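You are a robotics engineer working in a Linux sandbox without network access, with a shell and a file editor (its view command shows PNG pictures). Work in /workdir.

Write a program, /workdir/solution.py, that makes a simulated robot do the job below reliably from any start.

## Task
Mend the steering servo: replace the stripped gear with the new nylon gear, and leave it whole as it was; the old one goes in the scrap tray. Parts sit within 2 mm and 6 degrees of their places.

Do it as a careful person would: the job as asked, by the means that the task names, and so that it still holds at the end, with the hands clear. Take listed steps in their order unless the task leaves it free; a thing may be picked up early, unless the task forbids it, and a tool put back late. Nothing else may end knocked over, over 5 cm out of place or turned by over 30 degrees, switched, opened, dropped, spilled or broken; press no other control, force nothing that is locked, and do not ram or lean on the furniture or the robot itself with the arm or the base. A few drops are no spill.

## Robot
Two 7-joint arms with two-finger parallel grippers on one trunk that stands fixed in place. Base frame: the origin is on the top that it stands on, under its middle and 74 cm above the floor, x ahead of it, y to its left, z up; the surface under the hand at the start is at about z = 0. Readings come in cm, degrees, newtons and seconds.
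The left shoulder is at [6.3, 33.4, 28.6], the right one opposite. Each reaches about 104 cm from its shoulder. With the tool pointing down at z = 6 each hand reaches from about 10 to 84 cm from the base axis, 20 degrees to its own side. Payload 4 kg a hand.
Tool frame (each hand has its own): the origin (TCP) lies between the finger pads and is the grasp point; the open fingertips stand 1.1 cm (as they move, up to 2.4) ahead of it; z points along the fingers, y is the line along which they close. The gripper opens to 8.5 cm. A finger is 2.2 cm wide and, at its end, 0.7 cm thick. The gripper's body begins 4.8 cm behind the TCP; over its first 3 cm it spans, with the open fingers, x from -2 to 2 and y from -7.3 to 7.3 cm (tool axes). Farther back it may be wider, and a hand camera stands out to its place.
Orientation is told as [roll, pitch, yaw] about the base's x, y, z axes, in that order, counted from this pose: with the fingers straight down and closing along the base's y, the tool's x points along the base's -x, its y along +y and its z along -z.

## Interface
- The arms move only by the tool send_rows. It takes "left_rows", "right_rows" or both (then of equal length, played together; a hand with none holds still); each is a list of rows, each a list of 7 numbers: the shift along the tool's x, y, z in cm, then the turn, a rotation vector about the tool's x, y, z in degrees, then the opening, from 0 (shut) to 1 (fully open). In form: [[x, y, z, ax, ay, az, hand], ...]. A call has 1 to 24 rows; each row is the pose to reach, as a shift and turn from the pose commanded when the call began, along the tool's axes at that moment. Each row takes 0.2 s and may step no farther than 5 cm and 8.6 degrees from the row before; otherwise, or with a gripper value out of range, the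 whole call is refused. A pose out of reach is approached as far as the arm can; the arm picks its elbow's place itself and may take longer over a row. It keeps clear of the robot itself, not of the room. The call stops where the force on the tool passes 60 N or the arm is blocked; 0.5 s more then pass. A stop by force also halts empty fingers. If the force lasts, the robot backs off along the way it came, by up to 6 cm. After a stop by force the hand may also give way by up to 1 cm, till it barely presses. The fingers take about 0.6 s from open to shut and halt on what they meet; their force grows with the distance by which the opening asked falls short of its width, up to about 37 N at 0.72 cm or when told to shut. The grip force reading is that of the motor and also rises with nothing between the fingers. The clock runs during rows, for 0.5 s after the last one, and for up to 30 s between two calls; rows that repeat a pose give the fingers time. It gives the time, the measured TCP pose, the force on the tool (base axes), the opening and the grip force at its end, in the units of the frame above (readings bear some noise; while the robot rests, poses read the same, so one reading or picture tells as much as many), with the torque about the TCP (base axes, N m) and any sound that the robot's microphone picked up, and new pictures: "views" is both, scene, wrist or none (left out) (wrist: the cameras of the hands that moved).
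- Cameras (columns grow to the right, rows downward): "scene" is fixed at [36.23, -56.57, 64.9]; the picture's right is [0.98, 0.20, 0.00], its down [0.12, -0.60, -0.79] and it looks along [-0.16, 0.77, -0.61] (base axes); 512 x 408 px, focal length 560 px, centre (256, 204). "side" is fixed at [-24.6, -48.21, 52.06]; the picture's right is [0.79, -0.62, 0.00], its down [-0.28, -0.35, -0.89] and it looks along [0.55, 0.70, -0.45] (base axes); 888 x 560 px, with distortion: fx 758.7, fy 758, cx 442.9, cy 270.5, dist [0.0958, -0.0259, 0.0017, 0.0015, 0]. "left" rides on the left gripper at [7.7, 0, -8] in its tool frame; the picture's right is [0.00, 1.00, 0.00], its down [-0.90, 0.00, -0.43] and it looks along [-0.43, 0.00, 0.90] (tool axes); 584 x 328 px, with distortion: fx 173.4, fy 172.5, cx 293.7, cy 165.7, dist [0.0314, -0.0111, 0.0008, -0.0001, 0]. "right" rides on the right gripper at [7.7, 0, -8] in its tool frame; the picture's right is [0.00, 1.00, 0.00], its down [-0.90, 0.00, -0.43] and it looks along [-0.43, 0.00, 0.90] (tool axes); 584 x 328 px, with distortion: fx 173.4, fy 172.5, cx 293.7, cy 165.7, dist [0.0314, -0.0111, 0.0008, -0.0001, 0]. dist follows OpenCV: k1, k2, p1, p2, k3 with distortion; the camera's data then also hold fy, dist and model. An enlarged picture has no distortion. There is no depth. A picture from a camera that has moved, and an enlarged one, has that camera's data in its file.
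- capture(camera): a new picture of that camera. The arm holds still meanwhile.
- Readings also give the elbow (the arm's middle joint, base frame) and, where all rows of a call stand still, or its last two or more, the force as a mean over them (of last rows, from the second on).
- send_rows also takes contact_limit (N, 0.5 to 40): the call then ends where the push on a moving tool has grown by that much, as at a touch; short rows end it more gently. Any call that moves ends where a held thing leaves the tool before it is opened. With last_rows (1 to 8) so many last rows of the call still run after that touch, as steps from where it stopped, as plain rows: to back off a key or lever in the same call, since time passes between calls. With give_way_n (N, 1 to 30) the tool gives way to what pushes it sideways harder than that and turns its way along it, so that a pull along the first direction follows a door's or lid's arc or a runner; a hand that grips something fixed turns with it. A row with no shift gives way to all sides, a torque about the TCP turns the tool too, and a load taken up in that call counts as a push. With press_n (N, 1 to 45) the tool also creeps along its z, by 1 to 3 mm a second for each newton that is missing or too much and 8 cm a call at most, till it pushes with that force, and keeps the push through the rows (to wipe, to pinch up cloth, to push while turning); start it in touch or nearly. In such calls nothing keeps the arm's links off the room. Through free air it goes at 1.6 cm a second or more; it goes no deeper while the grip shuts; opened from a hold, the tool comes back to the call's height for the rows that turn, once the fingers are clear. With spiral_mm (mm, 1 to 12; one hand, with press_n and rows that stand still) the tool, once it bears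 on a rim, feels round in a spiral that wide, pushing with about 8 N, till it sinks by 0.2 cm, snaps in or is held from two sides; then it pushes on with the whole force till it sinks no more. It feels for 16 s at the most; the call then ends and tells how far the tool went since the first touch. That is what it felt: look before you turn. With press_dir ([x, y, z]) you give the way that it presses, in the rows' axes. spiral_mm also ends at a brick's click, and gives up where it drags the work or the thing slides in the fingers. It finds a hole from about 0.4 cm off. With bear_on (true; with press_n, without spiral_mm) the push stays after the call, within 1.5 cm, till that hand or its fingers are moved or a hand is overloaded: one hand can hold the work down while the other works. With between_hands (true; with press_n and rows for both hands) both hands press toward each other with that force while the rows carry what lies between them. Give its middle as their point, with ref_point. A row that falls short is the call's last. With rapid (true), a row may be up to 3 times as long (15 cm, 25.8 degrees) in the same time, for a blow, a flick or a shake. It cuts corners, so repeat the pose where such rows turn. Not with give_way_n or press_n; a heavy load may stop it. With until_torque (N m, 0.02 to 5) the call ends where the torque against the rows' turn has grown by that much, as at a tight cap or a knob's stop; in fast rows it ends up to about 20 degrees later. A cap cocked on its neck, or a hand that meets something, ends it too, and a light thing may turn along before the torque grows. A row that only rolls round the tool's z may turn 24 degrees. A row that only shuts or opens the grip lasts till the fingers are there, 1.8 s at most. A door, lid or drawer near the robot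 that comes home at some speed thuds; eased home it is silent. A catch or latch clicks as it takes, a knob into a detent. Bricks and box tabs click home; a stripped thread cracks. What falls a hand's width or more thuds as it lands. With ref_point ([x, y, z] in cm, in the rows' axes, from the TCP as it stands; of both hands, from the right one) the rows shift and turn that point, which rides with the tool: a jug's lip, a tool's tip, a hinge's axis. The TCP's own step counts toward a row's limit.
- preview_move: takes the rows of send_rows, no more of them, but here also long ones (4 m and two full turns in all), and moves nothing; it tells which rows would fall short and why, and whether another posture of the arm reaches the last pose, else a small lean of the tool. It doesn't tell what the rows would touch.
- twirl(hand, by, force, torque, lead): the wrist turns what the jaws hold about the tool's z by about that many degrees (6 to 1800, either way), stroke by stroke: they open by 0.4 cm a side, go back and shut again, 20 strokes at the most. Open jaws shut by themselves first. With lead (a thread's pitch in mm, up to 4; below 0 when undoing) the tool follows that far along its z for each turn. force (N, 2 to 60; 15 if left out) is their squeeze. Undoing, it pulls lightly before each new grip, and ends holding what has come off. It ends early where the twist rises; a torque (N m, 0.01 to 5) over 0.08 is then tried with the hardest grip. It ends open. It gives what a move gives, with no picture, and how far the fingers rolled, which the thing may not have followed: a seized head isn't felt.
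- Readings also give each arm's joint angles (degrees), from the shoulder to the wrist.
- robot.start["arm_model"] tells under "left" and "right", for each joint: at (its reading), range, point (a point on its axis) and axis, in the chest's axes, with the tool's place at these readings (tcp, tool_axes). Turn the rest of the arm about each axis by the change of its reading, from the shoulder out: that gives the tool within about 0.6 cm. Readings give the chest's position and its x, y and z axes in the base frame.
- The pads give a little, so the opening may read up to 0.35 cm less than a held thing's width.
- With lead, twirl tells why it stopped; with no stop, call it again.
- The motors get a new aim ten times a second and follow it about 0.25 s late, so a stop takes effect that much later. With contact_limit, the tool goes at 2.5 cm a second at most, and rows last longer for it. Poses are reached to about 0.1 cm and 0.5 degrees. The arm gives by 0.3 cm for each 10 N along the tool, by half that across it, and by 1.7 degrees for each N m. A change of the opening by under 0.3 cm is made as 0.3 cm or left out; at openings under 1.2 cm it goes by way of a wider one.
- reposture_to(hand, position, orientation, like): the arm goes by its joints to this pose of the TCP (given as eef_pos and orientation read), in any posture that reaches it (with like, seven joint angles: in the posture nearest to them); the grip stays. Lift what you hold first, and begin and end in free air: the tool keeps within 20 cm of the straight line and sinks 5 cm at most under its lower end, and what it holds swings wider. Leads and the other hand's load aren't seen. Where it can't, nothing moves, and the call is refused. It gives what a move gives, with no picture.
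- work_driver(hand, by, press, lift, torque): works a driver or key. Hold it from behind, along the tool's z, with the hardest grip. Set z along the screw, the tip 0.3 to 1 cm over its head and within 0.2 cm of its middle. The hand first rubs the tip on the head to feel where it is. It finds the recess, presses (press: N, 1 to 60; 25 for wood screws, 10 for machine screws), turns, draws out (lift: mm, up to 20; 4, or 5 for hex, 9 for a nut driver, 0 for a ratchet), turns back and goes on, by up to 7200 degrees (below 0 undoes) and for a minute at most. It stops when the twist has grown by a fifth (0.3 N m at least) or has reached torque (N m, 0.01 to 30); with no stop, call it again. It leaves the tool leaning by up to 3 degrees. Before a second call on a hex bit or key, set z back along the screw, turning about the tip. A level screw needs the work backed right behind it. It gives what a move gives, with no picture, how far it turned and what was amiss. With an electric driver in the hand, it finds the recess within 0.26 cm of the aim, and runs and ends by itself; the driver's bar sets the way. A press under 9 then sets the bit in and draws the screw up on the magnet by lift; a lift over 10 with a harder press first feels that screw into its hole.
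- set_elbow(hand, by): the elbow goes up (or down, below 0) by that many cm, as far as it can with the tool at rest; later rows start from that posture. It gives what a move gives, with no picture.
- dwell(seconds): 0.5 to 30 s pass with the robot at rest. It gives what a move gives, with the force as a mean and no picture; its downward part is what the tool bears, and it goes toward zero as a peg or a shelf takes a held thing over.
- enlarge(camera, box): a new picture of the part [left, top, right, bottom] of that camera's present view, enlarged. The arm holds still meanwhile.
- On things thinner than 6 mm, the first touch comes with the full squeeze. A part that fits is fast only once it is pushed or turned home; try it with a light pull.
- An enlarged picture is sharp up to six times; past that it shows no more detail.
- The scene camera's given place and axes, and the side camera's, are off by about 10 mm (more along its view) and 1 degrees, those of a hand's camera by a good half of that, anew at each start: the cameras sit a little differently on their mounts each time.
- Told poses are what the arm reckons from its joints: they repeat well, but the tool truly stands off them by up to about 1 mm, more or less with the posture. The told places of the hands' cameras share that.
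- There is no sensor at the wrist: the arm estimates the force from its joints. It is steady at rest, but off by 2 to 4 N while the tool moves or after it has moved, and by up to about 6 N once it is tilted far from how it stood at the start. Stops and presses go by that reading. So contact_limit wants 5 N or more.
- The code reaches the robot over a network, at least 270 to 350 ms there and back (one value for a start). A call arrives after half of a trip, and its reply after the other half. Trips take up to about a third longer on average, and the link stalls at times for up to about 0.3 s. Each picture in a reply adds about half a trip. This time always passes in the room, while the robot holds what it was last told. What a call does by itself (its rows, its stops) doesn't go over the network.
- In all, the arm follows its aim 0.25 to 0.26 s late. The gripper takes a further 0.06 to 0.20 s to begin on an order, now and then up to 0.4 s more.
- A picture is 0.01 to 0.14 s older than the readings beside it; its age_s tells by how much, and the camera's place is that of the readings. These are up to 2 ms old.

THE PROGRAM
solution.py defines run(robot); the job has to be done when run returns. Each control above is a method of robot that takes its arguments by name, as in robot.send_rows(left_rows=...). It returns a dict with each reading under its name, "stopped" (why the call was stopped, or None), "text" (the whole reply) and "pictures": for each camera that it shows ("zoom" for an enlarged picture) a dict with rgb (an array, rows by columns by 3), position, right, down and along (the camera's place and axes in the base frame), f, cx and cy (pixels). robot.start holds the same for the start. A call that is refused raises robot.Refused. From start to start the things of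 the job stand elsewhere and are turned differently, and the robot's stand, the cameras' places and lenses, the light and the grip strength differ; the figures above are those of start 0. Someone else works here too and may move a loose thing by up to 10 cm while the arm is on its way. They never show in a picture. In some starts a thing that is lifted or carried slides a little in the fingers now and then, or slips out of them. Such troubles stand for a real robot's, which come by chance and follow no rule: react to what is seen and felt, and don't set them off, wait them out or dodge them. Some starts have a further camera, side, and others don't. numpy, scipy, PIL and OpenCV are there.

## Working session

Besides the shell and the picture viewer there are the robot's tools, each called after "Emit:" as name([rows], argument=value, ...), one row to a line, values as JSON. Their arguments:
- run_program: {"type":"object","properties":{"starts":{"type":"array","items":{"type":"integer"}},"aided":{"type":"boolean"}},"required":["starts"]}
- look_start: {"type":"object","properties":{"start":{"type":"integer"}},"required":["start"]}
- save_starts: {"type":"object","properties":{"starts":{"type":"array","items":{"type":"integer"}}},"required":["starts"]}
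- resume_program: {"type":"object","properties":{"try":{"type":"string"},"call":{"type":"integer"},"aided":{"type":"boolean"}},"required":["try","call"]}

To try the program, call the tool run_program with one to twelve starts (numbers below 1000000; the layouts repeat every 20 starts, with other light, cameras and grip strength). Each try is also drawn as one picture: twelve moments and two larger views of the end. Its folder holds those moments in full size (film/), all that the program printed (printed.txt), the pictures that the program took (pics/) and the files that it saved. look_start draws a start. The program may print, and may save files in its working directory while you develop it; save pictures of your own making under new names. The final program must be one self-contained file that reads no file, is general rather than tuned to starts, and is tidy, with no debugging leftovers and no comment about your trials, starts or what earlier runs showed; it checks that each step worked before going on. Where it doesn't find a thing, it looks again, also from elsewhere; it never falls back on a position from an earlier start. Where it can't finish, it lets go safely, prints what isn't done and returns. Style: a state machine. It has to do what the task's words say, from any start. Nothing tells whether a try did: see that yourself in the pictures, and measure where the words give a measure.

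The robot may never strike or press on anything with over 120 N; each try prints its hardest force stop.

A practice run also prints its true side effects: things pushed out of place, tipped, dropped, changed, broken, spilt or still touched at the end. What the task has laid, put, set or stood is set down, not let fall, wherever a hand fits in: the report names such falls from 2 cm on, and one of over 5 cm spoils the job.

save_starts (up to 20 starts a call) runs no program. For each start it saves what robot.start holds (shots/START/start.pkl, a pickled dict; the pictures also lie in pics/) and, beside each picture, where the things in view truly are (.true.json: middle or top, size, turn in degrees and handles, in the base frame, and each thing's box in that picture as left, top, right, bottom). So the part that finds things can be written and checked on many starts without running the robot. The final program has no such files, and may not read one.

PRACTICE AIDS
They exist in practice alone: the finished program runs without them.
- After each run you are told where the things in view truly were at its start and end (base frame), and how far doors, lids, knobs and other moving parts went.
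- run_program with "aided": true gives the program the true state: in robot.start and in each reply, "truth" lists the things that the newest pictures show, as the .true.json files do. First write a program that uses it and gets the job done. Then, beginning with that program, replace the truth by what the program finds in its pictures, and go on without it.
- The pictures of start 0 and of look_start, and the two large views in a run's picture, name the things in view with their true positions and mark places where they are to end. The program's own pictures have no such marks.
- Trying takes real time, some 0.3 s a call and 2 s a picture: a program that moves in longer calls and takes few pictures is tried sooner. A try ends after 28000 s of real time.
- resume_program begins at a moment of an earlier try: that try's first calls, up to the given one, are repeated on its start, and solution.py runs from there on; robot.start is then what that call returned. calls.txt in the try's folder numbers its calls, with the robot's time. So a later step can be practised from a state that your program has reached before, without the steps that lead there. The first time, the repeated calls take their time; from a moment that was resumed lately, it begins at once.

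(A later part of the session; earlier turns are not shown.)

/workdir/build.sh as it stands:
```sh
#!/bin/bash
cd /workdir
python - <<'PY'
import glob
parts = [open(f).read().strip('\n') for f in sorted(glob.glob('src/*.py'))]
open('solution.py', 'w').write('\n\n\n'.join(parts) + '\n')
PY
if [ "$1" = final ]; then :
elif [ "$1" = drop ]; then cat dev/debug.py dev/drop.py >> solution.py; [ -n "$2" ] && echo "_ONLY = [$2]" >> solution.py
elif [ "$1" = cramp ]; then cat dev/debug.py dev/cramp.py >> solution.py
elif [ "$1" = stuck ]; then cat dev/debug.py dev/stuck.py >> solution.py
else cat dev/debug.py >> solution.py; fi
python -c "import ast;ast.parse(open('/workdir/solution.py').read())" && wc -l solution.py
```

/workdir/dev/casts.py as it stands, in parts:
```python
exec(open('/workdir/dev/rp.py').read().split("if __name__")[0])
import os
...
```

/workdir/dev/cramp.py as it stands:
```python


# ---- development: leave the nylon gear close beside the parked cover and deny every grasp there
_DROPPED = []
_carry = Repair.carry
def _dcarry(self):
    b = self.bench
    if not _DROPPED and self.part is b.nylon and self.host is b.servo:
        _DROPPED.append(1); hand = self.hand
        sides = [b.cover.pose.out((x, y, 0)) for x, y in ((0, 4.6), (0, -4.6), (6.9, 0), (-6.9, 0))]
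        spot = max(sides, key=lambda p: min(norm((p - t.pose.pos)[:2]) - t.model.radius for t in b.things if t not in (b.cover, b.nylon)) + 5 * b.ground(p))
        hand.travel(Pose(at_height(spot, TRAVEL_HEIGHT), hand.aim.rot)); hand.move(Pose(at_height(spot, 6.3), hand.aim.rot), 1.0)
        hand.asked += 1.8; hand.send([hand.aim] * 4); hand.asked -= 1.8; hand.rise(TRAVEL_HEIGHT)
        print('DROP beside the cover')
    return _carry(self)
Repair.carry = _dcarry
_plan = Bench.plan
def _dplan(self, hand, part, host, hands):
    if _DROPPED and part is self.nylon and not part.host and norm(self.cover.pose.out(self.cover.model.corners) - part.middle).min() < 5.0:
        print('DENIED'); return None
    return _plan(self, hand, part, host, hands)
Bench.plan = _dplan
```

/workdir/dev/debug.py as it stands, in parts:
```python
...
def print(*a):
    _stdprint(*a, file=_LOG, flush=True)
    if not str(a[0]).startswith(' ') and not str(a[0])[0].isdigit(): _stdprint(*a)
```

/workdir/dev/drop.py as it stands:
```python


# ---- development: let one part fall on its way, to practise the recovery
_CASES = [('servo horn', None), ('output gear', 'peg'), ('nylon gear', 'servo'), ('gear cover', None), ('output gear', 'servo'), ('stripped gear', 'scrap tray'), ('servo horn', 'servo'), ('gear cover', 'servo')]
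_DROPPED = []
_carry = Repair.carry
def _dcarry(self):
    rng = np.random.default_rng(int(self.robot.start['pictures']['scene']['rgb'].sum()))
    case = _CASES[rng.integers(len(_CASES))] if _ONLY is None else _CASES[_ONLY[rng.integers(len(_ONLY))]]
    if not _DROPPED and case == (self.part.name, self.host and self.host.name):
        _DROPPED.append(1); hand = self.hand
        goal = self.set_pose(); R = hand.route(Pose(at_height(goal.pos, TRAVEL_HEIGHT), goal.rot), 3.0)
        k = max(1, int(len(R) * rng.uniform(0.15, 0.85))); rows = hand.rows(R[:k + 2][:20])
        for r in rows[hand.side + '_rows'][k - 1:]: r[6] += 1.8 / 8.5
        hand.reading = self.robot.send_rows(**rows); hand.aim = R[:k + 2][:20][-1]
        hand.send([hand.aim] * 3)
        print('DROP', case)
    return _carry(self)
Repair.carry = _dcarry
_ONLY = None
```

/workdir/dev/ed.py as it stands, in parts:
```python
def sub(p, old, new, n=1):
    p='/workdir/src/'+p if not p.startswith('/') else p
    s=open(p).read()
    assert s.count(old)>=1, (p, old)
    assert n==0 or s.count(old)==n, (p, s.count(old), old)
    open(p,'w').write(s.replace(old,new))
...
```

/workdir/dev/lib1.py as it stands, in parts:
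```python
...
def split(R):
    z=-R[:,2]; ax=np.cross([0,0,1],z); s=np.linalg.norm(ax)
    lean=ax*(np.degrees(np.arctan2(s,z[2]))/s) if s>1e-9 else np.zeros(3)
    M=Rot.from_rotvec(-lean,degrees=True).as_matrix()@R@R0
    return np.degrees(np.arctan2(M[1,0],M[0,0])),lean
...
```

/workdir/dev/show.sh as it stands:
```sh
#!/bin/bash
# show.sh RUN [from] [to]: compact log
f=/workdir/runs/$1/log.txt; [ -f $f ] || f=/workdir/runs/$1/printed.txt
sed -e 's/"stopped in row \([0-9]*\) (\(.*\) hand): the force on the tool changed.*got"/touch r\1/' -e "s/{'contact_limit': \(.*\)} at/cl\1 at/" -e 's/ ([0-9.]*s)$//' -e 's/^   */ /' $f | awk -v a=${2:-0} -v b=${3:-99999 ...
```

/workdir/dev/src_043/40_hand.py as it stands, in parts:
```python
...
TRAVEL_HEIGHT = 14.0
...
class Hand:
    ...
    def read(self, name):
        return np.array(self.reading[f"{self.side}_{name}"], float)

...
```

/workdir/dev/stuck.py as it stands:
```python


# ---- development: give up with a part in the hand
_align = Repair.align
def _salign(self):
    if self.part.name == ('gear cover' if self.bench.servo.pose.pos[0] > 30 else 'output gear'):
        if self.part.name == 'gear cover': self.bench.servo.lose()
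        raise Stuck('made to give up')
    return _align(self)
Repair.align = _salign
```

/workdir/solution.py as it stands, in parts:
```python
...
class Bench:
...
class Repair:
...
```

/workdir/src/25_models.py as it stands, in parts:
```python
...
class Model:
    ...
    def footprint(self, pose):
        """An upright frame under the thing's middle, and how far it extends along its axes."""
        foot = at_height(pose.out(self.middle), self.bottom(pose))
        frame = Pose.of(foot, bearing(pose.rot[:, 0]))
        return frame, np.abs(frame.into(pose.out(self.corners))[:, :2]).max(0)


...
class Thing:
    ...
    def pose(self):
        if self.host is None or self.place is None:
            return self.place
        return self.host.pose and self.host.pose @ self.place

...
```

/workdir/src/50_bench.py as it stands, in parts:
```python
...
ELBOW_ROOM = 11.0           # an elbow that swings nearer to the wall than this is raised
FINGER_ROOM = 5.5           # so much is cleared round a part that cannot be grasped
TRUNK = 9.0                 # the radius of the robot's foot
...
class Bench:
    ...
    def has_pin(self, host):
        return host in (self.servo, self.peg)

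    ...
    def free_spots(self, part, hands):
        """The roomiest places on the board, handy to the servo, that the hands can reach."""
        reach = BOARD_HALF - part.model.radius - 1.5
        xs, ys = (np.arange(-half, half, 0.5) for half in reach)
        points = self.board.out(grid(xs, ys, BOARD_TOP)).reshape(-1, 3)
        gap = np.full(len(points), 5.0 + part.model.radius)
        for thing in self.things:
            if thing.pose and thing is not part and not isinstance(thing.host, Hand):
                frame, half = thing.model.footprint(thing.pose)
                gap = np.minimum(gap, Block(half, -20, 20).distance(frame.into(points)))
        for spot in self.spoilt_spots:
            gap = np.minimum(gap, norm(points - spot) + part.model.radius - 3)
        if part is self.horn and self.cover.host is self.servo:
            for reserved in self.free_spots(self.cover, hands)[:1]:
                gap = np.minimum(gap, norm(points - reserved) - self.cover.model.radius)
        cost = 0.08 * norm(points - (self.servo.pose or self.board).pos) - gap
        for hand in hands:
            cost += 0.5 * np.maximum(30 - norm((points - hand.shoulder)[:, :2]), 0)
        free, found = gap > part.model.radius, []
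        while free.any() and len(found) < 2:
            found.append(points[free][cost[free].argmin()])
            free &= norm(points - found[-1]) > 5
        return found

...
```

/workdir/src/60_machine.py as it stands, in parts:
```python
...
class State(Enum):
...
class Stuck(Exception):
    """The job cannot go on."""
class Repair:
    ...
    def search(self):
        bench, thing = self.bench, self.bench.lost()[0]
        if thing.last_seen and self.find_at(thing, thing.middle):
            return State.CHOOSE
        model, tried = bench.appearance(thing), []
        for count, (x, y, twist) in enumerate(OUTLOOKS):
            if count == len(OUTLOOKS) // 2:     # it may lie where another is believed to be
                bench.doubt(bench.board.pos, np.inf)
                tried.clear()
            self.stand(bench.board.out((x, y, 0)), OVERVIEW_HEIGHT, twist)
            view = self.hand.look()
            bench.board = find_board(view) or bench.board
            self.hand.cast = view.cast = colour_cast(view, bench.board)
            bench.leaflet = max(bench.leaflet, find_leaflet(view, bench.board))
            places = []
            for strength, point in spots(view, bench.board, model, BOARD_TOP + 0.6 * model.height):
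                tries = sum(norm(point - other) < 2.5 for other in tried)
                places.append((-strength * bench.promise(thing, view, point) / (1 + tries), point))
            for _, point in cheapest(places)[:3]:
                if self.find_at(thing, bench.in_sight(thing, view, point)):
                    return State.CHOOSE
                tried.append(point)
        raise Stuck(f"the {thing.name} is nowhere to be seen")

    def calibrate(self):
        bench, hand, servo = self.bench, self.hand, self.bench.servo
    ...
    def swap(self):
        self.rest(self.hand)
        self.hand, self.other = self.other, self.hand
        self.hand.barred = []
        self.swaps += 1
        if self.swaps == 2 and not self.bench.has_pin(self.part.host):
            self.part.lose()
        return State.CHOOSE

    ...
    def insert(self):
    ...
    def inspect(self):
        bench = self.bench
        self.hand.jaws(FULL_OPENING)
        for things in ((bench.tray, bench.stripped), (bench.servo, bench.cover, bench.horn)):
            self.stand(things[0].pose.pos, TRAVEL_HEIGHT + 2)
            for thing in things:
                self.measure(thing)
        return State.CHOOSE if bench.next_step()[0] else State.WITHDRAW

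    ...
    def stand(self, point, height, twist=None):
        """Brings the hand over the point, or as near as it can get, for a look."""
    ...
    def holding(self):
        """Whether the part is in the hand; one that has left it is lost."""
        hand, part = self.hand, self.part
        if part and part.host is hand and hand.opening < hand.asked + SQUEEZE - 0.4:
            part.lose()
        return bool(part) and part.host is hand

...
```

```bash
cd /workdir && python - <<'PY'
import sys
sys.path.insert(0,'/workdir/dev')
from ed import *
sub('50_bench.py', '''                frame, half = thing.model.footprint(thing.pose)
                gap = np.minimum''', '''                frame, half = thing.model.footprint(thing.pose)
                half = np.maximum(half, FINGER_ROOM * (thing in self.cramped))
                gap = np.minimum''')
sub('50_bench.py', 'FINGER_ROOM = 5.5 ', 'FINGER_ROOM = 4.5 ')
sub('/workdir/dev/cramp.py', '.min() < 5.0', '.min() < 4.4')
sub('/workdir/dev/cramp.py', '((0, 4.6), (0, -4.6), (6.9, 0), (-6.9, 0))', '((0, 4.3), (0, -4.3), (6.6, 0), (-6.6, 0))')
PY
cat > dev/bias.py <<'EOF'
import sys, glob, re, collections
import numpy as np
np.set_printoptions(precision=3, suppress=True, linewidth=200)
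def R(a): a = np.radians(a); return np.array([[np.cos(a), -np.sin(a)], [np.sin(a), np.cos(a)]])
rows = collections.defaultdict(list)
for f in sorted(sum((glob.glob('runs/%s*/log.txt' % a) for a in sys.argv[1:]), [])):
    L = open(f).read().split('\n'); hy = sy = None
    for i, l in enumerate(L):
        m = re.search(r'berth \[.*?\] yaw (\S+) tilt \S+ goal \[.*?\] yaw (\S+) tilt (\S+)', l)
        if m: by, hy, ht = float(m[1]), float(m[2]), float(m[3])
        m = re.search(r'mount .*\] yaw (\S+) tilt', l)
        if m: sy = float(m[1])
        if ' INSERT ' in l and l.endswith('servo'):
            j = i + 1; sends = []; n = 0; ok = False
            while j < len(L):
                if ' RELEASE ' in L[j]: ok = True; break
                if ' RECOVER ' in L[j]: break
                m = re.search(r'at \[(.*?)\] err \[(.*?)\] F \[(.*?)\]', L[j])
                if m and 'send {' in L[j]:
                    sends.append([np.array(m[k].split(), float) for k in (1, 2, 3)]); n += 'contact_limit' in L[j]
                j += 1
            if not ok: continue
            goal = sends[0][0] - sends[0][1]
            d = (sends[-1][0] - goal)[:2]; d1 = (sends[n - 1][0] - goal)[:2]
            rows[l.split(None, 3)[3]].append((f.split('/')[1], n, hy, sy, ht, d, d1, sends[0][1][:2], l.split()[2]))
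for k, v in rows.items():
    print(k, len(v))
    for name, sel in (('all', v), ('multi', [r for r in v if r[1] > 1])):
        if not sel: continue
        for frame, ang in (('base', lambda r: 0), ('hand', lambda r: r[2]), ('servo', lambda r: r[3])):
            D = np.array([R(-ang(r)) @ r[5] for r in sel]); E = np.array([R(-ang(r)) @ r[7] for r in sel])
            print('   %-5s %-5s n=%3d final' % (name, frame, len(sel)), D.mean(0), D.std(0), ' first tap', E.mean(0), E.std(0))
if 1:
    for r in rows['gear cover -> servo']:
        if r[1] > 2: print(r[0], r[8], r[1], 'hand-servo %.0f' % ((r[2] - r[3] + 90) % 360 - 90), 'tilt', r[4], 'hand', R(-r[2]) @ r[5], 'first', R(-r[2]) @ r[7])
EOF
python dev/bias.py 02 03 04
```

```text
nylon gear -> servo 131
   all   base  n=131 final [0.009 0.021] [0.029 0.032]  first tap [0.007 0.022] [0.027 0.027]
   all   hand  n=131 final [-0.023 -0.009] [0.031 0.028]  first tap [-0.022 -0.011] [0.027 0.025]
   all   servo n=131 final [-0.023 -0.009] [0.031 0.028]  first tap [-0.022 -0.011] [0.028 0.024]
   multi base  n=  3 final [0.053 0.037] [0.052 0.045]  first tap [0.03 0.  ] [0.022 0.05 ]
   multi hand  n=  3 final [-0.068 -0.021] [0.055 0.027]  first tap [-0.02   0.002] [0.026 0.052]
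   multi servo n=  3 final [-0.066 -0.013] [0.054 0.038]  first tap [-0.026  0.007] [0.032 0.045]
output gear -> servo 129
   all   base  n=129 final [-0.009  0.004] [0.047 0.039]  first tap [-0.003  0.008] [0.03  0.027]
   all   hand  n=129 final [ 0.006 -0.011] [0.039 0.046]  first tap [-0.001 -0.008] [0.028 0.029]
   all   servo n=129 final [ 0.006 -0.01 ] [0.039 0.047]  first tap [-0.002 -0.007] [0.028 0.029]
   multi base  n= 10 final [-0.04  -0.052] [0.039 0.083]  first tap [0.029 0.014] [0.015 0.028]
   multi hand  n= 10 final [ 0.065 -0.015] [0.074 0.053]  first tap [-0.024  0.015] [0.028 0.021]
   multi servo n= 10 final [ 0.064 -0.016] [0.074 0.053]  first tap [-0.024  0.015] [0.028 0.022]
gear cover -> servo 119
   all   base  n=119 final [-0.017  0.018] [0.051 0.056]  first tap [-0.003  0.025] [0.031 0.032]
   all   hand  n=119 final [-0.003 -0.022] [0.054 0.055]  first tap [-0.011 -0.017] [0.032 0.035]
   all   servo n=119 final [-0.004 -0.025] [0.055 0.053]  first tap [-0.012 -0.019] [0.032 0.033]
   multi base  n= 35 final [-0.029  0.014] [0.045 0.052]  first tap [0.005 0.025] [0.028 0.038]
   multi hand  n= 35 final [ 0.004 -0.033] [0.051 0.046]  first tap [-0.012 -0.015] [0.034 0.036]
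   multi servo n= 35 final [ 0.005 -0.033] [0.053 0.044]  first tap [-0.016 -0.015] [0.034 0.035]
servo horn -> servo 114
   all   base  n=114 final [0.004 0.02 ] [0.027 0.025]  first tap [0.008 0.023] [0.03  0.026]
   all   hand  n=114 final [-0.011 -0.007] [0.03  0.028]  first tap [-0.015 -0.006] [0.032 0.029]
   all   servo n=114 final [-0.016 -0.01 ] [0.027 0.027]  first tap [-0.021 -0.009] [0.029 0.028]
   multi base  n=  5 final [-0.006  0.016] [0.019 0.025]  first tap [0.042 0.046] [0.029 0.026]
   multi hand  n=  5 final [ 0.004 -0.017] [0.022 0.022]  first tap [-0.056 -0.012] [0.024 0.039]
   multi servo n=  5 final [ 0.007 -0.013] [0.022 0.024]  first tap [-0.057 -0.006] [0.025 0.038]
031_start144 right 7 hand-servo 0 tilt 0.0 hand [0.099 0.014] first [ 0.025 -0.059]
031_start145 right 7 hand-servo 0 tilt 0.0 hand [-0.082 -0.025] first [-0.008  0.006]
031_start146 right 8 hand-servo 0 tilt 0.0 hand [0.107 0.039] first [ 0.017 -0.089]
031_start147 right 7 hand-servo -3 tilt 0.0 hand [ 0.044 -0.068] first [-0.019 -0.021]
031_start152 right 5 hand-servo -0 tilt 0.0 hand [ 0.029 -0.042] first [-0.028  0.014]
035_start150 right 6 hand-servo 0 tilt 0.0 hand [-0.09  -0.053] first [-0.085  0.011]
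036_start130 right 6 hand-servo 0 tilt 0.0 hand [-0.018 -0.079] first [-0.047 -0.052]
036_start149 right 5 hand-servo 0 tilt 0.0 hand [-0.019 -0.026] first [ 0.006 -0.008]
036_start153 right 5 hand-servo 0 tilt 0.0 hand [-0.015 -0.059] first [-0.037  0.043]
036_start155 right 5 hand-servo 0 tilt 0.0 hand [ 0.008 -0.108] first [-0.028  0.004]
037_start134 right 5 hand-servo -0 tilt 0.0 hand [ 0.002 -0.05 ] first [-0.049  0.012]
037_start136 right 6 hand-servo 0 tilt 0.0 hand [-0.009 -0.039] first [-0.006 -0.07 ]
037_start137 right 4 hand-servo 0 tilt 0.0 hand [ 0.076 -0.103] first [ 0.06  -0.013]
040_start143 right 6 hand-servo 0 tilt 0.0 hand [0.099 0.03 ] first [0.035 0.05 ]
040_start144 right 3 hand-servo 0 tilt 0.4 hand [-0.021  0.046] first [ 0.024 -0.082]
041_start143 right 8 hand-servo 0 tilt 0.0 hand [0.077 0.037] first [0.049 0.008]
042_start109 right 4 hand-servo 2 tilt 0.0 hand [-0.079 -0.115] first [ 0.017 -0.025]
042_start117 right 4 hand-servo 0 tilt 0.0 hand [-0.003 -0.06 ] first [-0.039  0.032]
043_start102 right 8 hand-servo -0 tilt 0.0 hand [ 0.028 -0.015] first [-0.036 -0.005]
043_start110 right 8 hand-servo 0 tilt 0.0 hand [-0.043  0.013] first [-0.054 -0.073]
043_start111 right 4 hand-servo 0 tilt 0.0 hand [ 0.019 -0.06 ] first [0.015 0.048]
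044_start116 right 5 hand-servo 0 tilt 0.0 hand [0.041 0.   ] first [-0.012 -0.049]
```

```bash
cd /workdir && ./build.sh cramp && awk 'length>100' src/*.py
```

```text
2169 solution.py
```

Emit:
run_program(starts=[104,110,102], aided=true)

```text
start 104: the program ran to its end; ended at 554 s after 363 calls; force stops 0; side effects: none; picture: runs/046_start104/film.png
truly, at the start (base frame, cm): steering servo middle [21.1, 9.0, 4.2], turned -152.0 degrees; nylon gear middle [11.9, -18.3, 1.9], turned 42.0 degrees; gear cover middle [21.3, 9.1, 6.5], turned -152.0 degrees; blue servo horn middle [19.6, 8.2, 8.5], turned -152.0 degrees; scrap tray top [24.1, -15.0, 1.5], turned -92.0 degrees; leaflet middle [47.7, 6.7, 13.3], turned -87.0 degrees; scrap tray middle [24.1, -15.0, 2.4], turned -92.0 degrees; repair board middle [20.2, 1.2, 1.4], turned -92.0 degrees
truly, at the end (base frame, cm): steering servo middle [21.1, 8.9, 4.2], turned -151.0 degrees; nylon gear middle [21.1, 8.9, 6.3], turned 29.0 degrees; gear cover middle [21.3, 9.0, 6.5], turned -151.0 degrees; blue servo horn middle [19.7, 8.1, 8.5], turned -151.0 degrees; stripped gear middle [24.1, -14.9, 2.3], turned 157.0 degrees; scrap tray top [24.1, -15.0, 1.5], turned -92.0 degrees; repair board middle [20.2, 1.2, 1.4], turned -92.0 degrees; leaflet middle [47.7, 6.7, 13.3], turned -87.0 degrees; scrap tray middle [24.1, -15.0, 2.4], turned -92.0 degrees
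DROP beside the cover
CARRY: the nylon gear left the fingers
DENIED
DENIED
DENIED
DENIED
DENIED
DENIED
DENIED
NYLON [21.1, 8.9, 6.3] 0
The servo is mended.

start 110: the program ran to its end; ended at 568 s after 344 calls; force stops 0; side effects: none; picture: runs/046_start110/film.png
truly, at the start (base frame, cm): steering servo middle [40.3, 17.1, 4.2], turned -137.0 degrees; nylon gear middle [16.8, -2.7, 1.9], turned -78.0 degrees; gear cover middle [40.5, 17.2, 6.5], turned -137.0 degrees; blue servo horn middle [39.1, 15.9, 8.5], turned -137.0 degrees; scrap tray top [35.8, -0.1, 1.5], turned -34.0 degrees; leaflet middle [49.4, -10.7, 13.3], turned -134.0 degrees; scrap tray middle [35.8, -0.1, 2.4], turned -34.0 degrees; repair board middle [34.8, 7.8, 1.4], turned -134.0 degrees; teal club t-shirt middle [69.5, 43.9, 4.3], its own corners (two of the hem, then the upper outer ends) [[77.9, 53.2, 0.9], [69.2, 41.3, 0.2], [69.0, 58.2, 0.3], [79.7, 45.3, 0.1]], the middle of its top edge [58.3, 36.7, 1.1], 13% lying open
truly, at the end (base frame, cm): steering servo middle [40.3, 17.1, 4.2], turned -137.0 degrees; nylon gear middle [40.4, 17.1, 6.3], turned -47.0 degrees; gear cover middle [40.5, 17.2, 6.5], turned -137.0 degrees; blue servo horn middle [39.1, 15.9, 8.5], turned -137.0 degrees; stripped gear middle [35.9, 0.0, 2.3], turned -100.0 degrees; scrap tray top [35.8, -0.1, 1.5], turned -34.0 degrees; repair board middle [34.8, 7.8, 1.4], turned -134.0 degrees; scrap tray middle [35.8, -0.1, 2.4], turned -34.0 degrees; leaflet middle [49.4, -10.7, 13.3], turned -134.0 degrees
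DROP beside the cover
CARRY: the nylon gear left the fingers
NYLON [40.3, 17.0, 6.3] 0
The servo is mended.

start 102: the program ran to its end; ended at 804 s after 674 calls; force stops 0; side effects: none; picture: runs/046_start102/film.png
truly, at the start (base frame, cm): steering servo middle [39.9, 14.8, 4.2], turned -132.0 degrees; nylon gear middle [30.4, 4.8, 1.9], turned 139.0 degrees; gear cover middle [40.0, 14.9, 6.5], turned -132.0 degrees; blue servo horn middle [38.7, 13.5, 8.5], turned -132.0 degrees; scrap tray top [23.0, -3.4, 1.5], turned -162.0 degrees; leaflet middle [49.5, -11.4, 13.3], turned -137.0 degrees; scrap tray middle [23.0, -3.4, 2.4], turned -162.0 degrees; repair board middle [36.0, 10.3, 1.4], turned -129.0 degrees; teal club t-shirt middle [69.5, 43.9, 4.3], its own corners (two of the hem, then the upper outer ends) [[77.9, 53.2, 0.9], [69.2, 41.3, 0.2], [69.0, 58.2, 0.3], [79.7, 45.3, 0.1]], the middle of its top edge [58.3, 36.7, 1.1], 13% lying open
truly, at the end (base frame, cm): steering servo middle [39.8, 14.7, 4.2], turned -132.0 degrees; nylon gear middle [39.8, 14.7, 6.3], turned 137.0 degrees; gear cover middle [40.0, 14.9, 6.5], turned -132.0 degrees; blue servo horn middle [38.7, 13.5, 8.5], turned -132.0 degrees; stripped gear middle [23.0, -3.5, 2.3], turned -80.0 degrees; scrap tray top [23.0, -3.4, 1.5], turned -162.0 degrees; scrap tray middle [23.0, -3.4, 2.4], turned -162.0 degrees; repair board middle [36.0, 10.3, 1.4], turned -130.0 degrees; leaflet middle [49.5, -11.4, 13.3], turned -137.0 degrees
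DROP beside the cover
CARRY: the nylon gear left the fingers
DENIED
DENIED
DENIED
DENIED
DENIED
DENIED
DENIED
CARRY: the left hand did not get where it was sent
NYLON [39.8, 14.7, 6.3] 0
INSPECT: the scrap tray is not where it was
SEARCH: the scrap tray is nowhere to be seen
The servo is mended.
```

```bash
cd /workdir && dev/show.sh 046_start102 | sed -n '/INSPECT/,$p' | head -60; ls runs/046_start102/pics | tail -8
```

```text
 616.1 INSPECT left None -> None
 unreachable [23.12 -3.35 16.  ] yaw 2.9 tilt 0.0
 unreachable [23.12 -3.35 16.  ] yaw 24.7 tilt 0.0
 unreachable [23.12 -3.35 16.  ] yaw 54.7 tilt 0.0
 unreachable [23.12 -3.35 16.  ] yaw 84.7 tilt 0.0
 unreachable [19.62  2.71 16.  ] yaw 1.8 tilt 0.0
 unreachable [30.12 -3.35 16.  ] yaw 11.4 tilt 0.0
 unreachable [19.62 -9.41 16.  ] yaw -4.5 tilt 0.0
 unreachable [26.62  2.71 16.  ] yaw 12.0 tilt 0.0
 unreachable [16.12 -3.35 16.  ] yaw -6.9 tilt 0.0
 unreachable [26.62 -9.41 16.  ] yaw 3.7 tilt 0.0
 unreachable [23.12 -3.35 16.  ] yaw 114.7 tilt 0.0
 unreachable [30.12 -3.35 16.  ] yaw 33.1 tilt 0.0
 unreachable [19.62  2.71 16.  ] yaw 23.5 tilt 0.0
 unreachable [16.12 -3.35 16.  ] yaw 14.9 tilt 0.0
 unreachable [19.62 -9.41 16.  ] yaw 17.2 tilt 0.0
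 unreachable [26.62 -9.41 16.  ] yaw 25.5 tilt 0.0
 unreachable [26.62  2.71 16.  ] yaw 33.7 tilt 0.0
 unreachable [23.12 -3.35 16.  ] yaw 144.7 tilt 0.0
 unreachable [30.12 -3.35 16.  ] yaw 63.1 tilt 0.0
 unreachable [19.62  2.71 16.  ] yaw 53.5 tilt 0.0
 unreachable [16.12 -3.35 16.  ] yaw 44.9 tilt 0.0
 unreachable [19.62 -9.41 16.  ] yaw 47.2 tilt 0.0
 unreachable [26.62  2.71 16.  ] yaw 63.7 tilt 0.0
 unreachable [26.62 -9.41 16.  ] yaw 55.5 tilt 0.0
 unreachable [23.12 -3.35 16.  ] yaw 174.7 tilt 0.0
 unreachable [19.62  2.71 16.  ] yaw 83.5 tilt 0.0
 unreachable [16.12 -3.35 16.  ] yaw 74.9 tilt 0.0
 unreachable [19.62 -9.41 16.  ] yaw 77.2 tilt 0.0
 unreachable [26.62  2.71 16.  ] yaw 93.7 tilt 0.0
 unreachable [26.62 -9.41 16.  ] yaw 85.5 tilt 0.0
 unreachable [30.12 -3.35 16.  ] yaw 93.1 tilt 0.0
 unreachable [23.12 -3.35 16.  ] yaw -155.3 tilt 0.0
 unreachable [30.12 -3.35 16.  ] yaw 123.1 tilt 0.0
 unreachable [16.12 -3.35 16.  ] yaw 104.9 tilt 0.0
 unreachable [19.62 -9.41 16.  ] yaw 107.2 tilt 0.0
 unreachable [26.62  2.71 16.  ] yaw 123.7 tilt 0.0
 unreachable [26.62 -9.41 16.  ] yaw 115.5 tilt 0.0
 unreachable [19.62  2.71 16.  ] yaw 113.5 tilt 0.0
 unreachable [23.12 -3.35 16.  ] yaw -125.3 tilt 0.0
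 unreachable [30.12 -3.35 16.  ] yaw 153.1 tilt 0.0
 unreachable [26.62  2.71 16.  ] yaw 153.7 tilt 0.0
 unreachable [19.62  2.71 16.  ] yaw 143.5 tilt 0.0
 unreachable [19.62 -9.41 16.  ] yaw 137.2 tilt 0.0
 unreachable [26.62 -9.41 16.  ] yaw 145.5 tilt 0.0
 unreachable [16.12 -3.35 16.  ] yaw 134.9 tilt 0.0
 unreachable [30.12 -3.35 16.  ] yaw -176.9 tilt 0.0
 unreachable [19.62 -9.41 16.  ] yaw 167.2 tilt 0.0
 unreachable [26.62  2.71 16.  ] yaw -176.3 tilt 0.0
 unreachable [16.12 -3.35 16.  ] yaw 164.9 tilt 0.0
 unreachable [26.62 -9.41 16.  ] yaw 175.5 tilt 0.0
 unreachable [19.62  2.71 16.  ] yaw 173.5 tilt 0.0
 unreachable [30.12 -3.35 16.  ] yaw -146.9 tilt 0.0
 unreachable [26.62  2.71 16.  ] yaw -146.3 tilt 0.0
 unreachable [19.62  2.71 16.  ] yaw -156.5 tilt 0.0
 unreachable [16.12 -3.35 16.  ] yaw -165.1 tilt 0.0
 unreachable [26.62 -9.41 16.  ] yaw -154.5 tilt 0.0
 unreachable [19.62 -9.41 16.  ] yaw -162.8 tilt 0.0
 unreachable [30.12 -3.35 16.  ] yaw -116.9 tilt 0.0
 unreachable [26.62  2.71 16.  ] yaw -116.3 tilt 0.0
718_zoom.json
718_zoom.png
723_zoom.json
723_zoom.png
724_scene.json
724_scene.png
726_scene.json
726_scene.png
```

```bash
cd /workdir && dev/show.sh 046_start102 | grep -v "^ unreachable" | grep -n "" | sed -n '/CARRY: the left/,$p' | cut -c1-200 | grep -v "^[0-9]*: L[0-9]" | head -120; echo; grep -c unreachable runs/046_start102/log.txt; grep -n -B12 "CARRY: the left" runs/046_start102/log.txt | cut -c1-260
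```

```text
198:CARRY: the left hand did not get where it was sent
199: 410.2 RECOVER left gear cover -> None
200: TRUE steering servo [39.8, 14.7, 4.2] -132.0 0; nylon gear [51.7, 17.8, 1.9] 154.0 0; output gear [26.2, 4.0, 3.3] -134.0 0; gear cover [30.3, 5.8, 12.5] -160.0 1; blue servo horn [37.4, 2.2, 1.8
201: 410.2 PLAN left gear cover -> None
202: grasp [30.2   5.72 14.1 ] yaw -159.6 tilt 0.7 berth [43.43 25.55  1.1 ] yaw -119.9 tilt 0.0 goal [43.47 25.5   3.94] yaw -120.0 tilt 0.1 lift 0.0
203: 410.2 CARRY left gear cover -> None
205: gear cover in hand: [-0.11 -0.08 -2.73] yaw 0.3 tilt 0.2 [ 0.14 -0.19  0.  ]
206: 417.6 ALIGN left gear cover -> None
208: gear cover in hand: [-0.12 -0.06 -2.69] yaw 0.4 tilt 0.7 [ 0.61 -0.32  0.  ]
209: 422.8 LAY left gear cover -> None
210: send cl6.0 at [43.41 25.41  4.13] err [-0.02  0.02 -0.05] F [0.9 0.9 0.6] w 3.47 
211: send cl6.0 at [43.39 25.41  3.93] err [-0.04  0.02  2.15] F [-0.2 -0.1  2. ] w 3.47 [touch r6]
212: 428.5 RELEASE left gear cover -> None
214: 433.5 PLAN left nylon gear -> servo
215: grasp [51.62 17.53  3.71] yaw -116.1 tilt 0.0 berth [39.72 14.78  5.5 ] yaw -28.2 tilt 0.0 goal [39.45 14.48  8.11] yaw -132.0 tilt 0.0 lift 0.0
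216: 433.5 APPROACH left nylon gear -> servo
219: 441.9 GRASP left nylon gear -> servo
220: send cl6.0 at [51.45 17.49  3.71] err [-0.03 -0.01  0.  ] F [0.4 0.1 1. ] w 3.37 
221: 454.4 CARRY left nylon gear -> servo
224: nylon gear in hand: [-0.47 -0.17 -2.45] yaw 103.6 tilt 6.2 [-6.18  0.3   0.  ]
225: 456.5 PLAN left nylon gear -> servo
226: grasp [39.44 14.55 14.01] yaw -131.8 tilt 0.2 berth [39.72 14.79  5.5 ] yaw -28.3 tilt 0.0 goal [39.35 14.51  7.96] yaw -131.9 tilt 6.2 lift 0.6
227: 456.5 CARRY left nylon gear -> servo
230: nylon gear in hand: [-0.43 -0.18 -2.44] yaw 103.6 tilt 6.4 [-6.36  0.38  0.  ]
231: 459.5 ALIGN left nylon gear -> servo
233: nylon gear in hand: [-0.45 -0.15 -2.39] yaw 103.7 tilt 6.3 [-6.28  0.31  0.  ]
234: 464.5 INSERT left nylon gear -> servo
235: send cl6.0 at [39.37 14.42  9.79] err [-0.   -0.07  1.32] F [ 0.  -0.4  1. ] w 2.29 [touch r7]
236: send cl6.0 at [39.39 14.54  8.5 ] err [ 0.04  0.01 -0.02] F [ 1.7 -1.1  0. ] w 2.29 
237: 472.6 VERIFY left nylon gear -> servo
239: nylon gear in hand: [-0.47 -0.2  -2.37] yaw 103.6 tilt 6.0 [-5.94  0.77  0.  ]
240: 472.6 RELEASE left nylon gear -> servo
243: nylon gear in servo: [-0.   -0.02  4.4 ] yaw 103.1 tilt 0.0 
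244:NYLON [39.8, 14.7, 6.3] 0
245: 478.1 PLAN left output gear -> servo
246: grasp [26.27  4.12  4.72] yaw 66.3 tilt 12.0 berth [38.62 13.46  5.5 ] yaw -127.9 tilt 0.0 goal [38.61 13.45  8.62] yaw 58.3 tilt 12.0 lift 0.0
247: 478.1 APPROACH left output gear -> servo
249: output gear in peg: [-0.12 -0.01  0.5 ] yaw -119.8 tilt 0.0 
251: output gear in peg: [-0.06  0.03  0.5 ] yaw -119.8 tilt 0.0 
252: 495.9 GRASP left output gear -> servo
253: send cl6.0 at [26.21  4.13  4.73] err [-0.02  0.02  0.02] F [ 0.3 -0.8  0.5] w 3.44 
254: 508.7 CARRY left output gear -> servo
257: output gear in hand: [ 0.48  0.04 -2.86] yaw 175.5 tilt 11.9 [ -0.52 -11.94   0.  ]
258: 510.9 ALIGN left output gear -> servo
260: output gear in hand: [ 0.52  0.02 -2.89] yaw 175.6 tilt 11.9 [ -0.42 -11.86   0.  ]
261: 516.0 INSERT left output gear -> servo
262: send cl6.0 at [38.69 13.51  8.54] err [ 0.03 -0.01  0.68] F [1.3 0.1 1.4] w 2.23 [touch r18]
263: 520.6 VERIFY left output gear -> servo
265: output gear in hand: [ 0.52  0.05 -2.83] yaw 175.7 tilt 12.0 [ -0.41 -11.99   0.  ]
266: 520.6 RELEASE left output gear -> servo
269: output gear in servo: [1.71 0.01 4.4 ] yaw 3.7 tilt 0.0 
270: 525.9 PLAN left gear cover -> servo
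271: grasp [43.35 25.59  3.9 ] yaw 60.1 tilt 0.0 berth [39.83 14.98  5.18] yaw -131.6 tilt 0.0 goal [39.83 14.98  7.98] yaw 48.4 tilt 0.0 lift 0.0
272: 525.9 APPROACH left gear cover -> servo
275: 534.8 GRASP left gear cover -> servo
276: send cl6.0 at [43.36 25.56  3.92] err [ 0.01 -0.01  0.01] F [ 0.1 -0.2  0.2] w 4.61 
277: 547.5 CARRY left gear cover -> servo
280: gear cover in hand: [-0.1   0.07 -2.69] yaw -179.5 tilt 0.2 [ 0.14  0.07 -0.  ]
281: 549.1 ALIGN left gear cover -> servo
283: gear cover in hand: [-0.11  0.03 -2.67] yaw -179.6 tilt 0.8 [-0.09  0.78  0.  ]
284: 553.9 INSERT left gear cover -> servo
285: send cl6.0 at [39.94 14.86  8.13] err [ 0.02 -0.06  0.89] F [1.5 2.1 1.6] w 3.47 [touch r18]
286: 563.2 VERIFY left gear cover -> servo
288: gear cover in hand: [-0.09  0.03 -2.68] yaw -179.5 tilt 0.4 [ 0.34  0.17 -0.  ]
289: 563.2 SNAP left gear cover -> servo
290: send {'press_n': 26, 'press_dir': [0.014797023185903386, -0.0011008608088990796, 0.9998899120454771]} at [39.99 14.9   8.02] err [ 0.07 -0.02 -0.11] F [-2.8  5.1 25.3] w 3.47 ['heard: snap']
291: send {'press_n': 2, 'press_dir': [0.014797023185903386, -0.0011008608088990796, 0.9998899120454771]} at [39.99 14.9   8.03] err [ 0.07 -0.02 -0.1 ] F [1.3 1.9 1.1] w 3.47 
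292: 568.8 RELEASE left gear cover -> servo
295: gear cover in servo: [-0.21  0.01  4.08] yaw -0.5 tilt 0.0 
296: 573.5 PLAN left servo horn -> servo
297: grasp [37.74  2.52  3.85] yaw 30.1 tilt 12.0 berth [38.67 13.53  7.89] yaw -131.3 tilt 0.0 goal [38.95 13.75 10.64] yaw 38.7 tilt 12.0 lift 0.0
298: 573.5 APPROACH left servo horn -> servo
301: 588.5 GRASP left servo horn -> servo
302: send cl6.0 at [37.66  2.51  3.87] err [-0.02  0.06  0.02] F [ 1.3  0.2 -0.3] w 3.67 
303: 599.6 CARRY left servo horn -> servo
306: servo horn in hand: [ 0.09  0.03 -2.57] yaw -169.1 tilt 11.4 [  0.35 -11.36   0.  ]
307: 601.7 ALIGN left servo horn -> servo
309: servo horn in hand: [ 0.09  0.05 -2.56] yaw -169.1 tilt 11.4 [  0.58 -11.41   0.  ]
310: 606.7 INSERT left servo horn -> servo
311: send cl6.0 at [39.01 13.69 10.62] err [ 0.03 -0.05  0.79] F [ 0.6  0.1 -1. ] w 2.52 [touch r15]
312: 610.6 VERIFY left servo horn -> servo
314: servo horn in hand: [ 0.08  0.06 -2.55] yaw -169.1 tilt 11.5 [  0.62 -11.5    0.  ]
315: 610.6 RELEASE left servo horn -> servo
318: servo horn in servo: [1.66 0.04 6.79] yaw 0.1 tilt 0.0 
319: 616.1 INSPECT left None -> None
322:INSPECT: the scrap tray is not where it was
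323: 620.5 RECOVER left None -> None
324: TRUE steering servo [39.8, 14.7, 4.2] -132.0 0; nylon gear [39.8, 14.7, 6.3] 137.0 0; output gear [38.7, 13.5, 7.1] -142.0 0; gear cover [40.0, 14.9, 6.5] -132.0 0; blue servo horn [38.7, 13.5, 8
325: 620.5 SEARCH left scrap tray -> None
339:SEARCH: the scrap tray is nowhere to be seen
340: 799.9 ABANDON left None -> None
341: TRUE steering servo [39.8, 14.7, 4.2] -132.0 0; nylon gear [39.8, 14.7, 6.3] 137.0 0; output gear [38.7, 13.5, 7.1] -142.0 0; gear cover [40.0, 14.9, 6.5] -132.0 0; blue servo horn [38.7, 13.5, 8
342: 799.9 WITHDRAW left None -> None
343: 802.9 REPORT left None -> None
344: TRUE steering servo [39.8, 14.7, 4.2] -132.0 0; nylon gear [39.8, 14.7, 6.3] 137.0 0; output gear [38.7, 13.5, 7.1] -142.0 0; gear cover [40.0, 14.9, 6.5] -132.0 0; blue servo horn [38.7, 13.5, 8
345:The servo is mended.

232
186-DENIED
187-DENIED
188- 365.4 PLAN left gear cover -> None
189-      grasp [48.68 20.89  3.9 ] yaw -139.7 tilt 0.0 berth [32.57  6.67  1.1 ] yaw -160.0 tilt 0.0 goal [32.57  6.67  3.9 ] yaw -160.0 tilt 0.0 lift 0.0 (0.3s)
190- 365.4 APPROACH left gear cover -> None
191-      L072 n=1 share 0.86 [48.64 20.9   1.32] yaw -139.4 tilt 0.3 (0.1s)
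192-      L073 n=1 share 0.91 [48.58 20.92  1.28] yaw -139.5 tilt 0.4 (0.1s)
193- 393.7 GRASP left gear cover -> None
194-      send {'contact_limit': 6.0} at [48.5  20.8   3.92] err [-0.01 -0.08  0.02] F [ 1.  -0.1  0.2] w 4.64 
195- 406.4 CARRY left gear cover -> None
196-      send  at [30.28  5.7  14.07] err [0.6  0.13 0.07] F [ 0.9  0.7 -1.2] w 3.47 ['left hand out of reach, approached as far as the arm can: row 9 (row 9: joint 1 at its end (1 is at the shoulder); short by 0.6 cm and 1.0 degrees)']
197-      send  at [30.2   5.72 14.1 ] err [0.52 0.15 0.1 ] F [ 0.1  0.8 -1. ] w 3.47 ['left hand out of reach, approached as far as the arm can: row 1 (row 1: joint 1 at its end (1 is at the shoulder); short by 0.6 cm and 1.0 degrees)']
198:CARRY: the left hand did not get where it was sent
```

View /workdir/runs/046_start102/film.png

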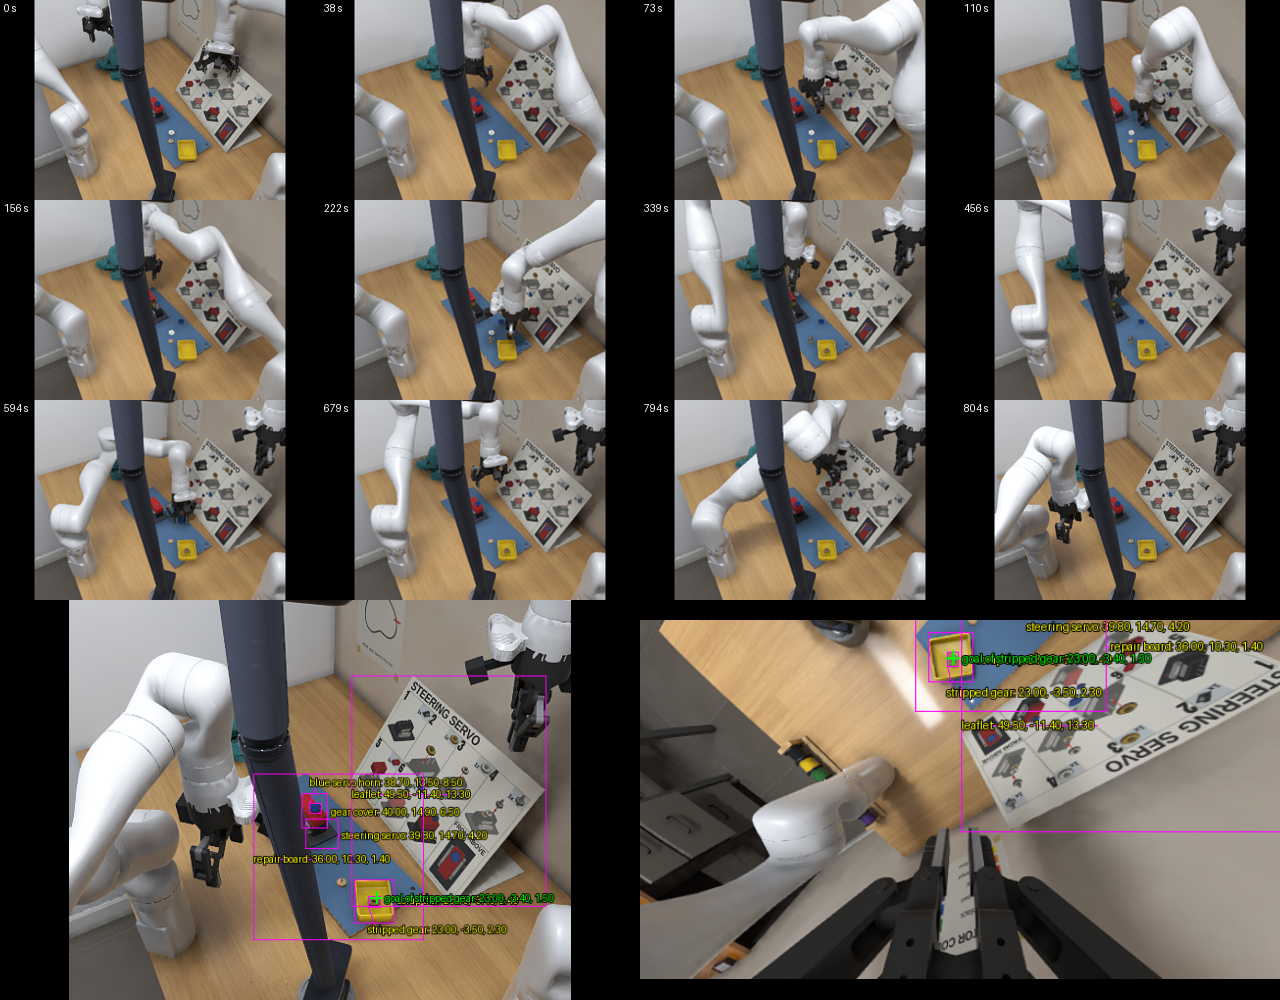

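```bash
cd /workdir && python - <<'PY'
import sys
sys.path.insert(0,'/workdir/dev')
from ed import *
sub('60_machine.py', '''        raise Stuck(f"the {thing.name} is nowhere to be seen")

    def calibrate''', '''        if self.holding() or self.swaps > 1:
            raise Stuck(f"the {thing.name} is nowhere to be seen")
        return State.SWAP

    def calibrate''')
sub('60_machine.py', "if self.swaps == 2 and not self.bench.has_pin(self.part.host):", "if self.swaps == 2 and self.part and not self.bench.has_pin(self.part.host):")
sub('60_machine.py', '''            self.stand(things[0].pose.pos, TRAVEL_HEIGHT + 2)
''', '''            if not self.stand(things[0].pose.pos, TRAVEL_HEIGHT + 2) and not self.swaps:
                return State.SWAP
''')
PY
./build.sh cramp; awk 'length>100' src/*.py; cat dev/stuck.py
```

```text
2172 solution.py


# ---- development: give up with a part in the hand
_align = Repair.align
def _salign(self):
    if self.part.name == ('gear cover' if self.bench.servo.pose.pos[0] > 30 else 'output gear'):
        if self.part.name == 'gear cover': self.bench.servo.lose()
        raise Stuck('made to give up')
    return _align(self)
Repair.align = _salign
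```

Emit:
run_program(starts=[102], aided=true)

```text
start 102: the program ran to its end; ended at 648 s after 381 calls; force stops 0; side effects: none; picture: runs/047_start102/film.png
truly, at the start (base frame, cm): steering servo middle [39.9, 14.8, 4.2], turned -132.0 degrees; nylon gear middle [30.4, 4.8, 1.9], turned 139.0 degrees; gear cover middle [40.0, 14.9, 6.5], turned -132.0 degrees; blue servo horn middle [38.7, 13.5, 8.5], turned -132.0 degrees; scrap tray top [23.0, -3.4, 1.5], turned -162.0 degrees; leaflet middle [49.5, -11.4, 13.3], turned -137.0 degrees; scrap tray middle [23.0, -3.4, 2.4], turned -162.0 degrees; repair board middle [36.0, 10.3, 1.4], turned -129.0 degrees; teal club t-shirt middle [69.5, 43.9, 4.3], its own corners (two of the hem, then the upper outer ends) [[77.9, 53.2, 0.9], [69.2, 41.3, 0.2], [69.0, 58.2, 0.3], [79.7, 45.3, 0.1]], the middle of its top edge [58.3, 36.7, 1.1], 13% lying open
truly, at the end (base frame, cm): steering servo middle [39.8, 14.7, 4.2], turned -132.0 degrees; nylon gear middle [39.8, 14.8, 6.3], turned 18.0 degrees; gear cover middle [39.9, 14.9, 6.5], turned -132.0 degrees; blue servo horn middle [38.7, 13.5, 8.5], turned -133.0 degrees; stripped gear middle [23.1, -3.4, 2.3], turned -80.0 degrees; scrap tray top [23.0, -3.4, 1.5], turned -162.0 degrees; repair board middle [36.0, 10.3, 1.4], turned -129.0 degrees; leaflet middle [49.5, -11.4, 13.3], turned -137.0 degrees; scrap tray middle [23.0, -3.4, 2.4], turned -162.0 degrees
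DROP beside the cover
CARRY: the nylon gear left the fingers
NYLON [39.8, 14.8, 6.3] 0
APPROACH: the servo horn is not where it was
The servo is mended.
```

```bash
cd /workdir && cat > dev/left.py <<'EOF'


# ---- development: make the left hand do the last step, and make one search by the right hand fail
_plan = Bench.plan
def _dplan(self, hand, part, host, hands):
    if hand.side == 'right' and part is self.horn and self.nylon.host is self.servo:
        print('DENIED'); return None
    return _plan(self, hand, part, host, hands)
Bench.plan = _dplan
_find_at = Repair.find_at
def _dfind(self, thing, point):
    if thing is self.bench.peg and not self.handled and not self.swaps and self.bench.board.pos[0] < 30:
        return False
    return _find_at(self, thing, point)
Repair.find_at = _dfind
EOF
sed -i 's|^elif \[ "\$1" = stuck \]|elif [ "$1" = left ]; then cat dev/debug.py dev/left.py >> solution.py\n&|' build.sh && ./build.sh left
```

```text
2165 solution.py
```

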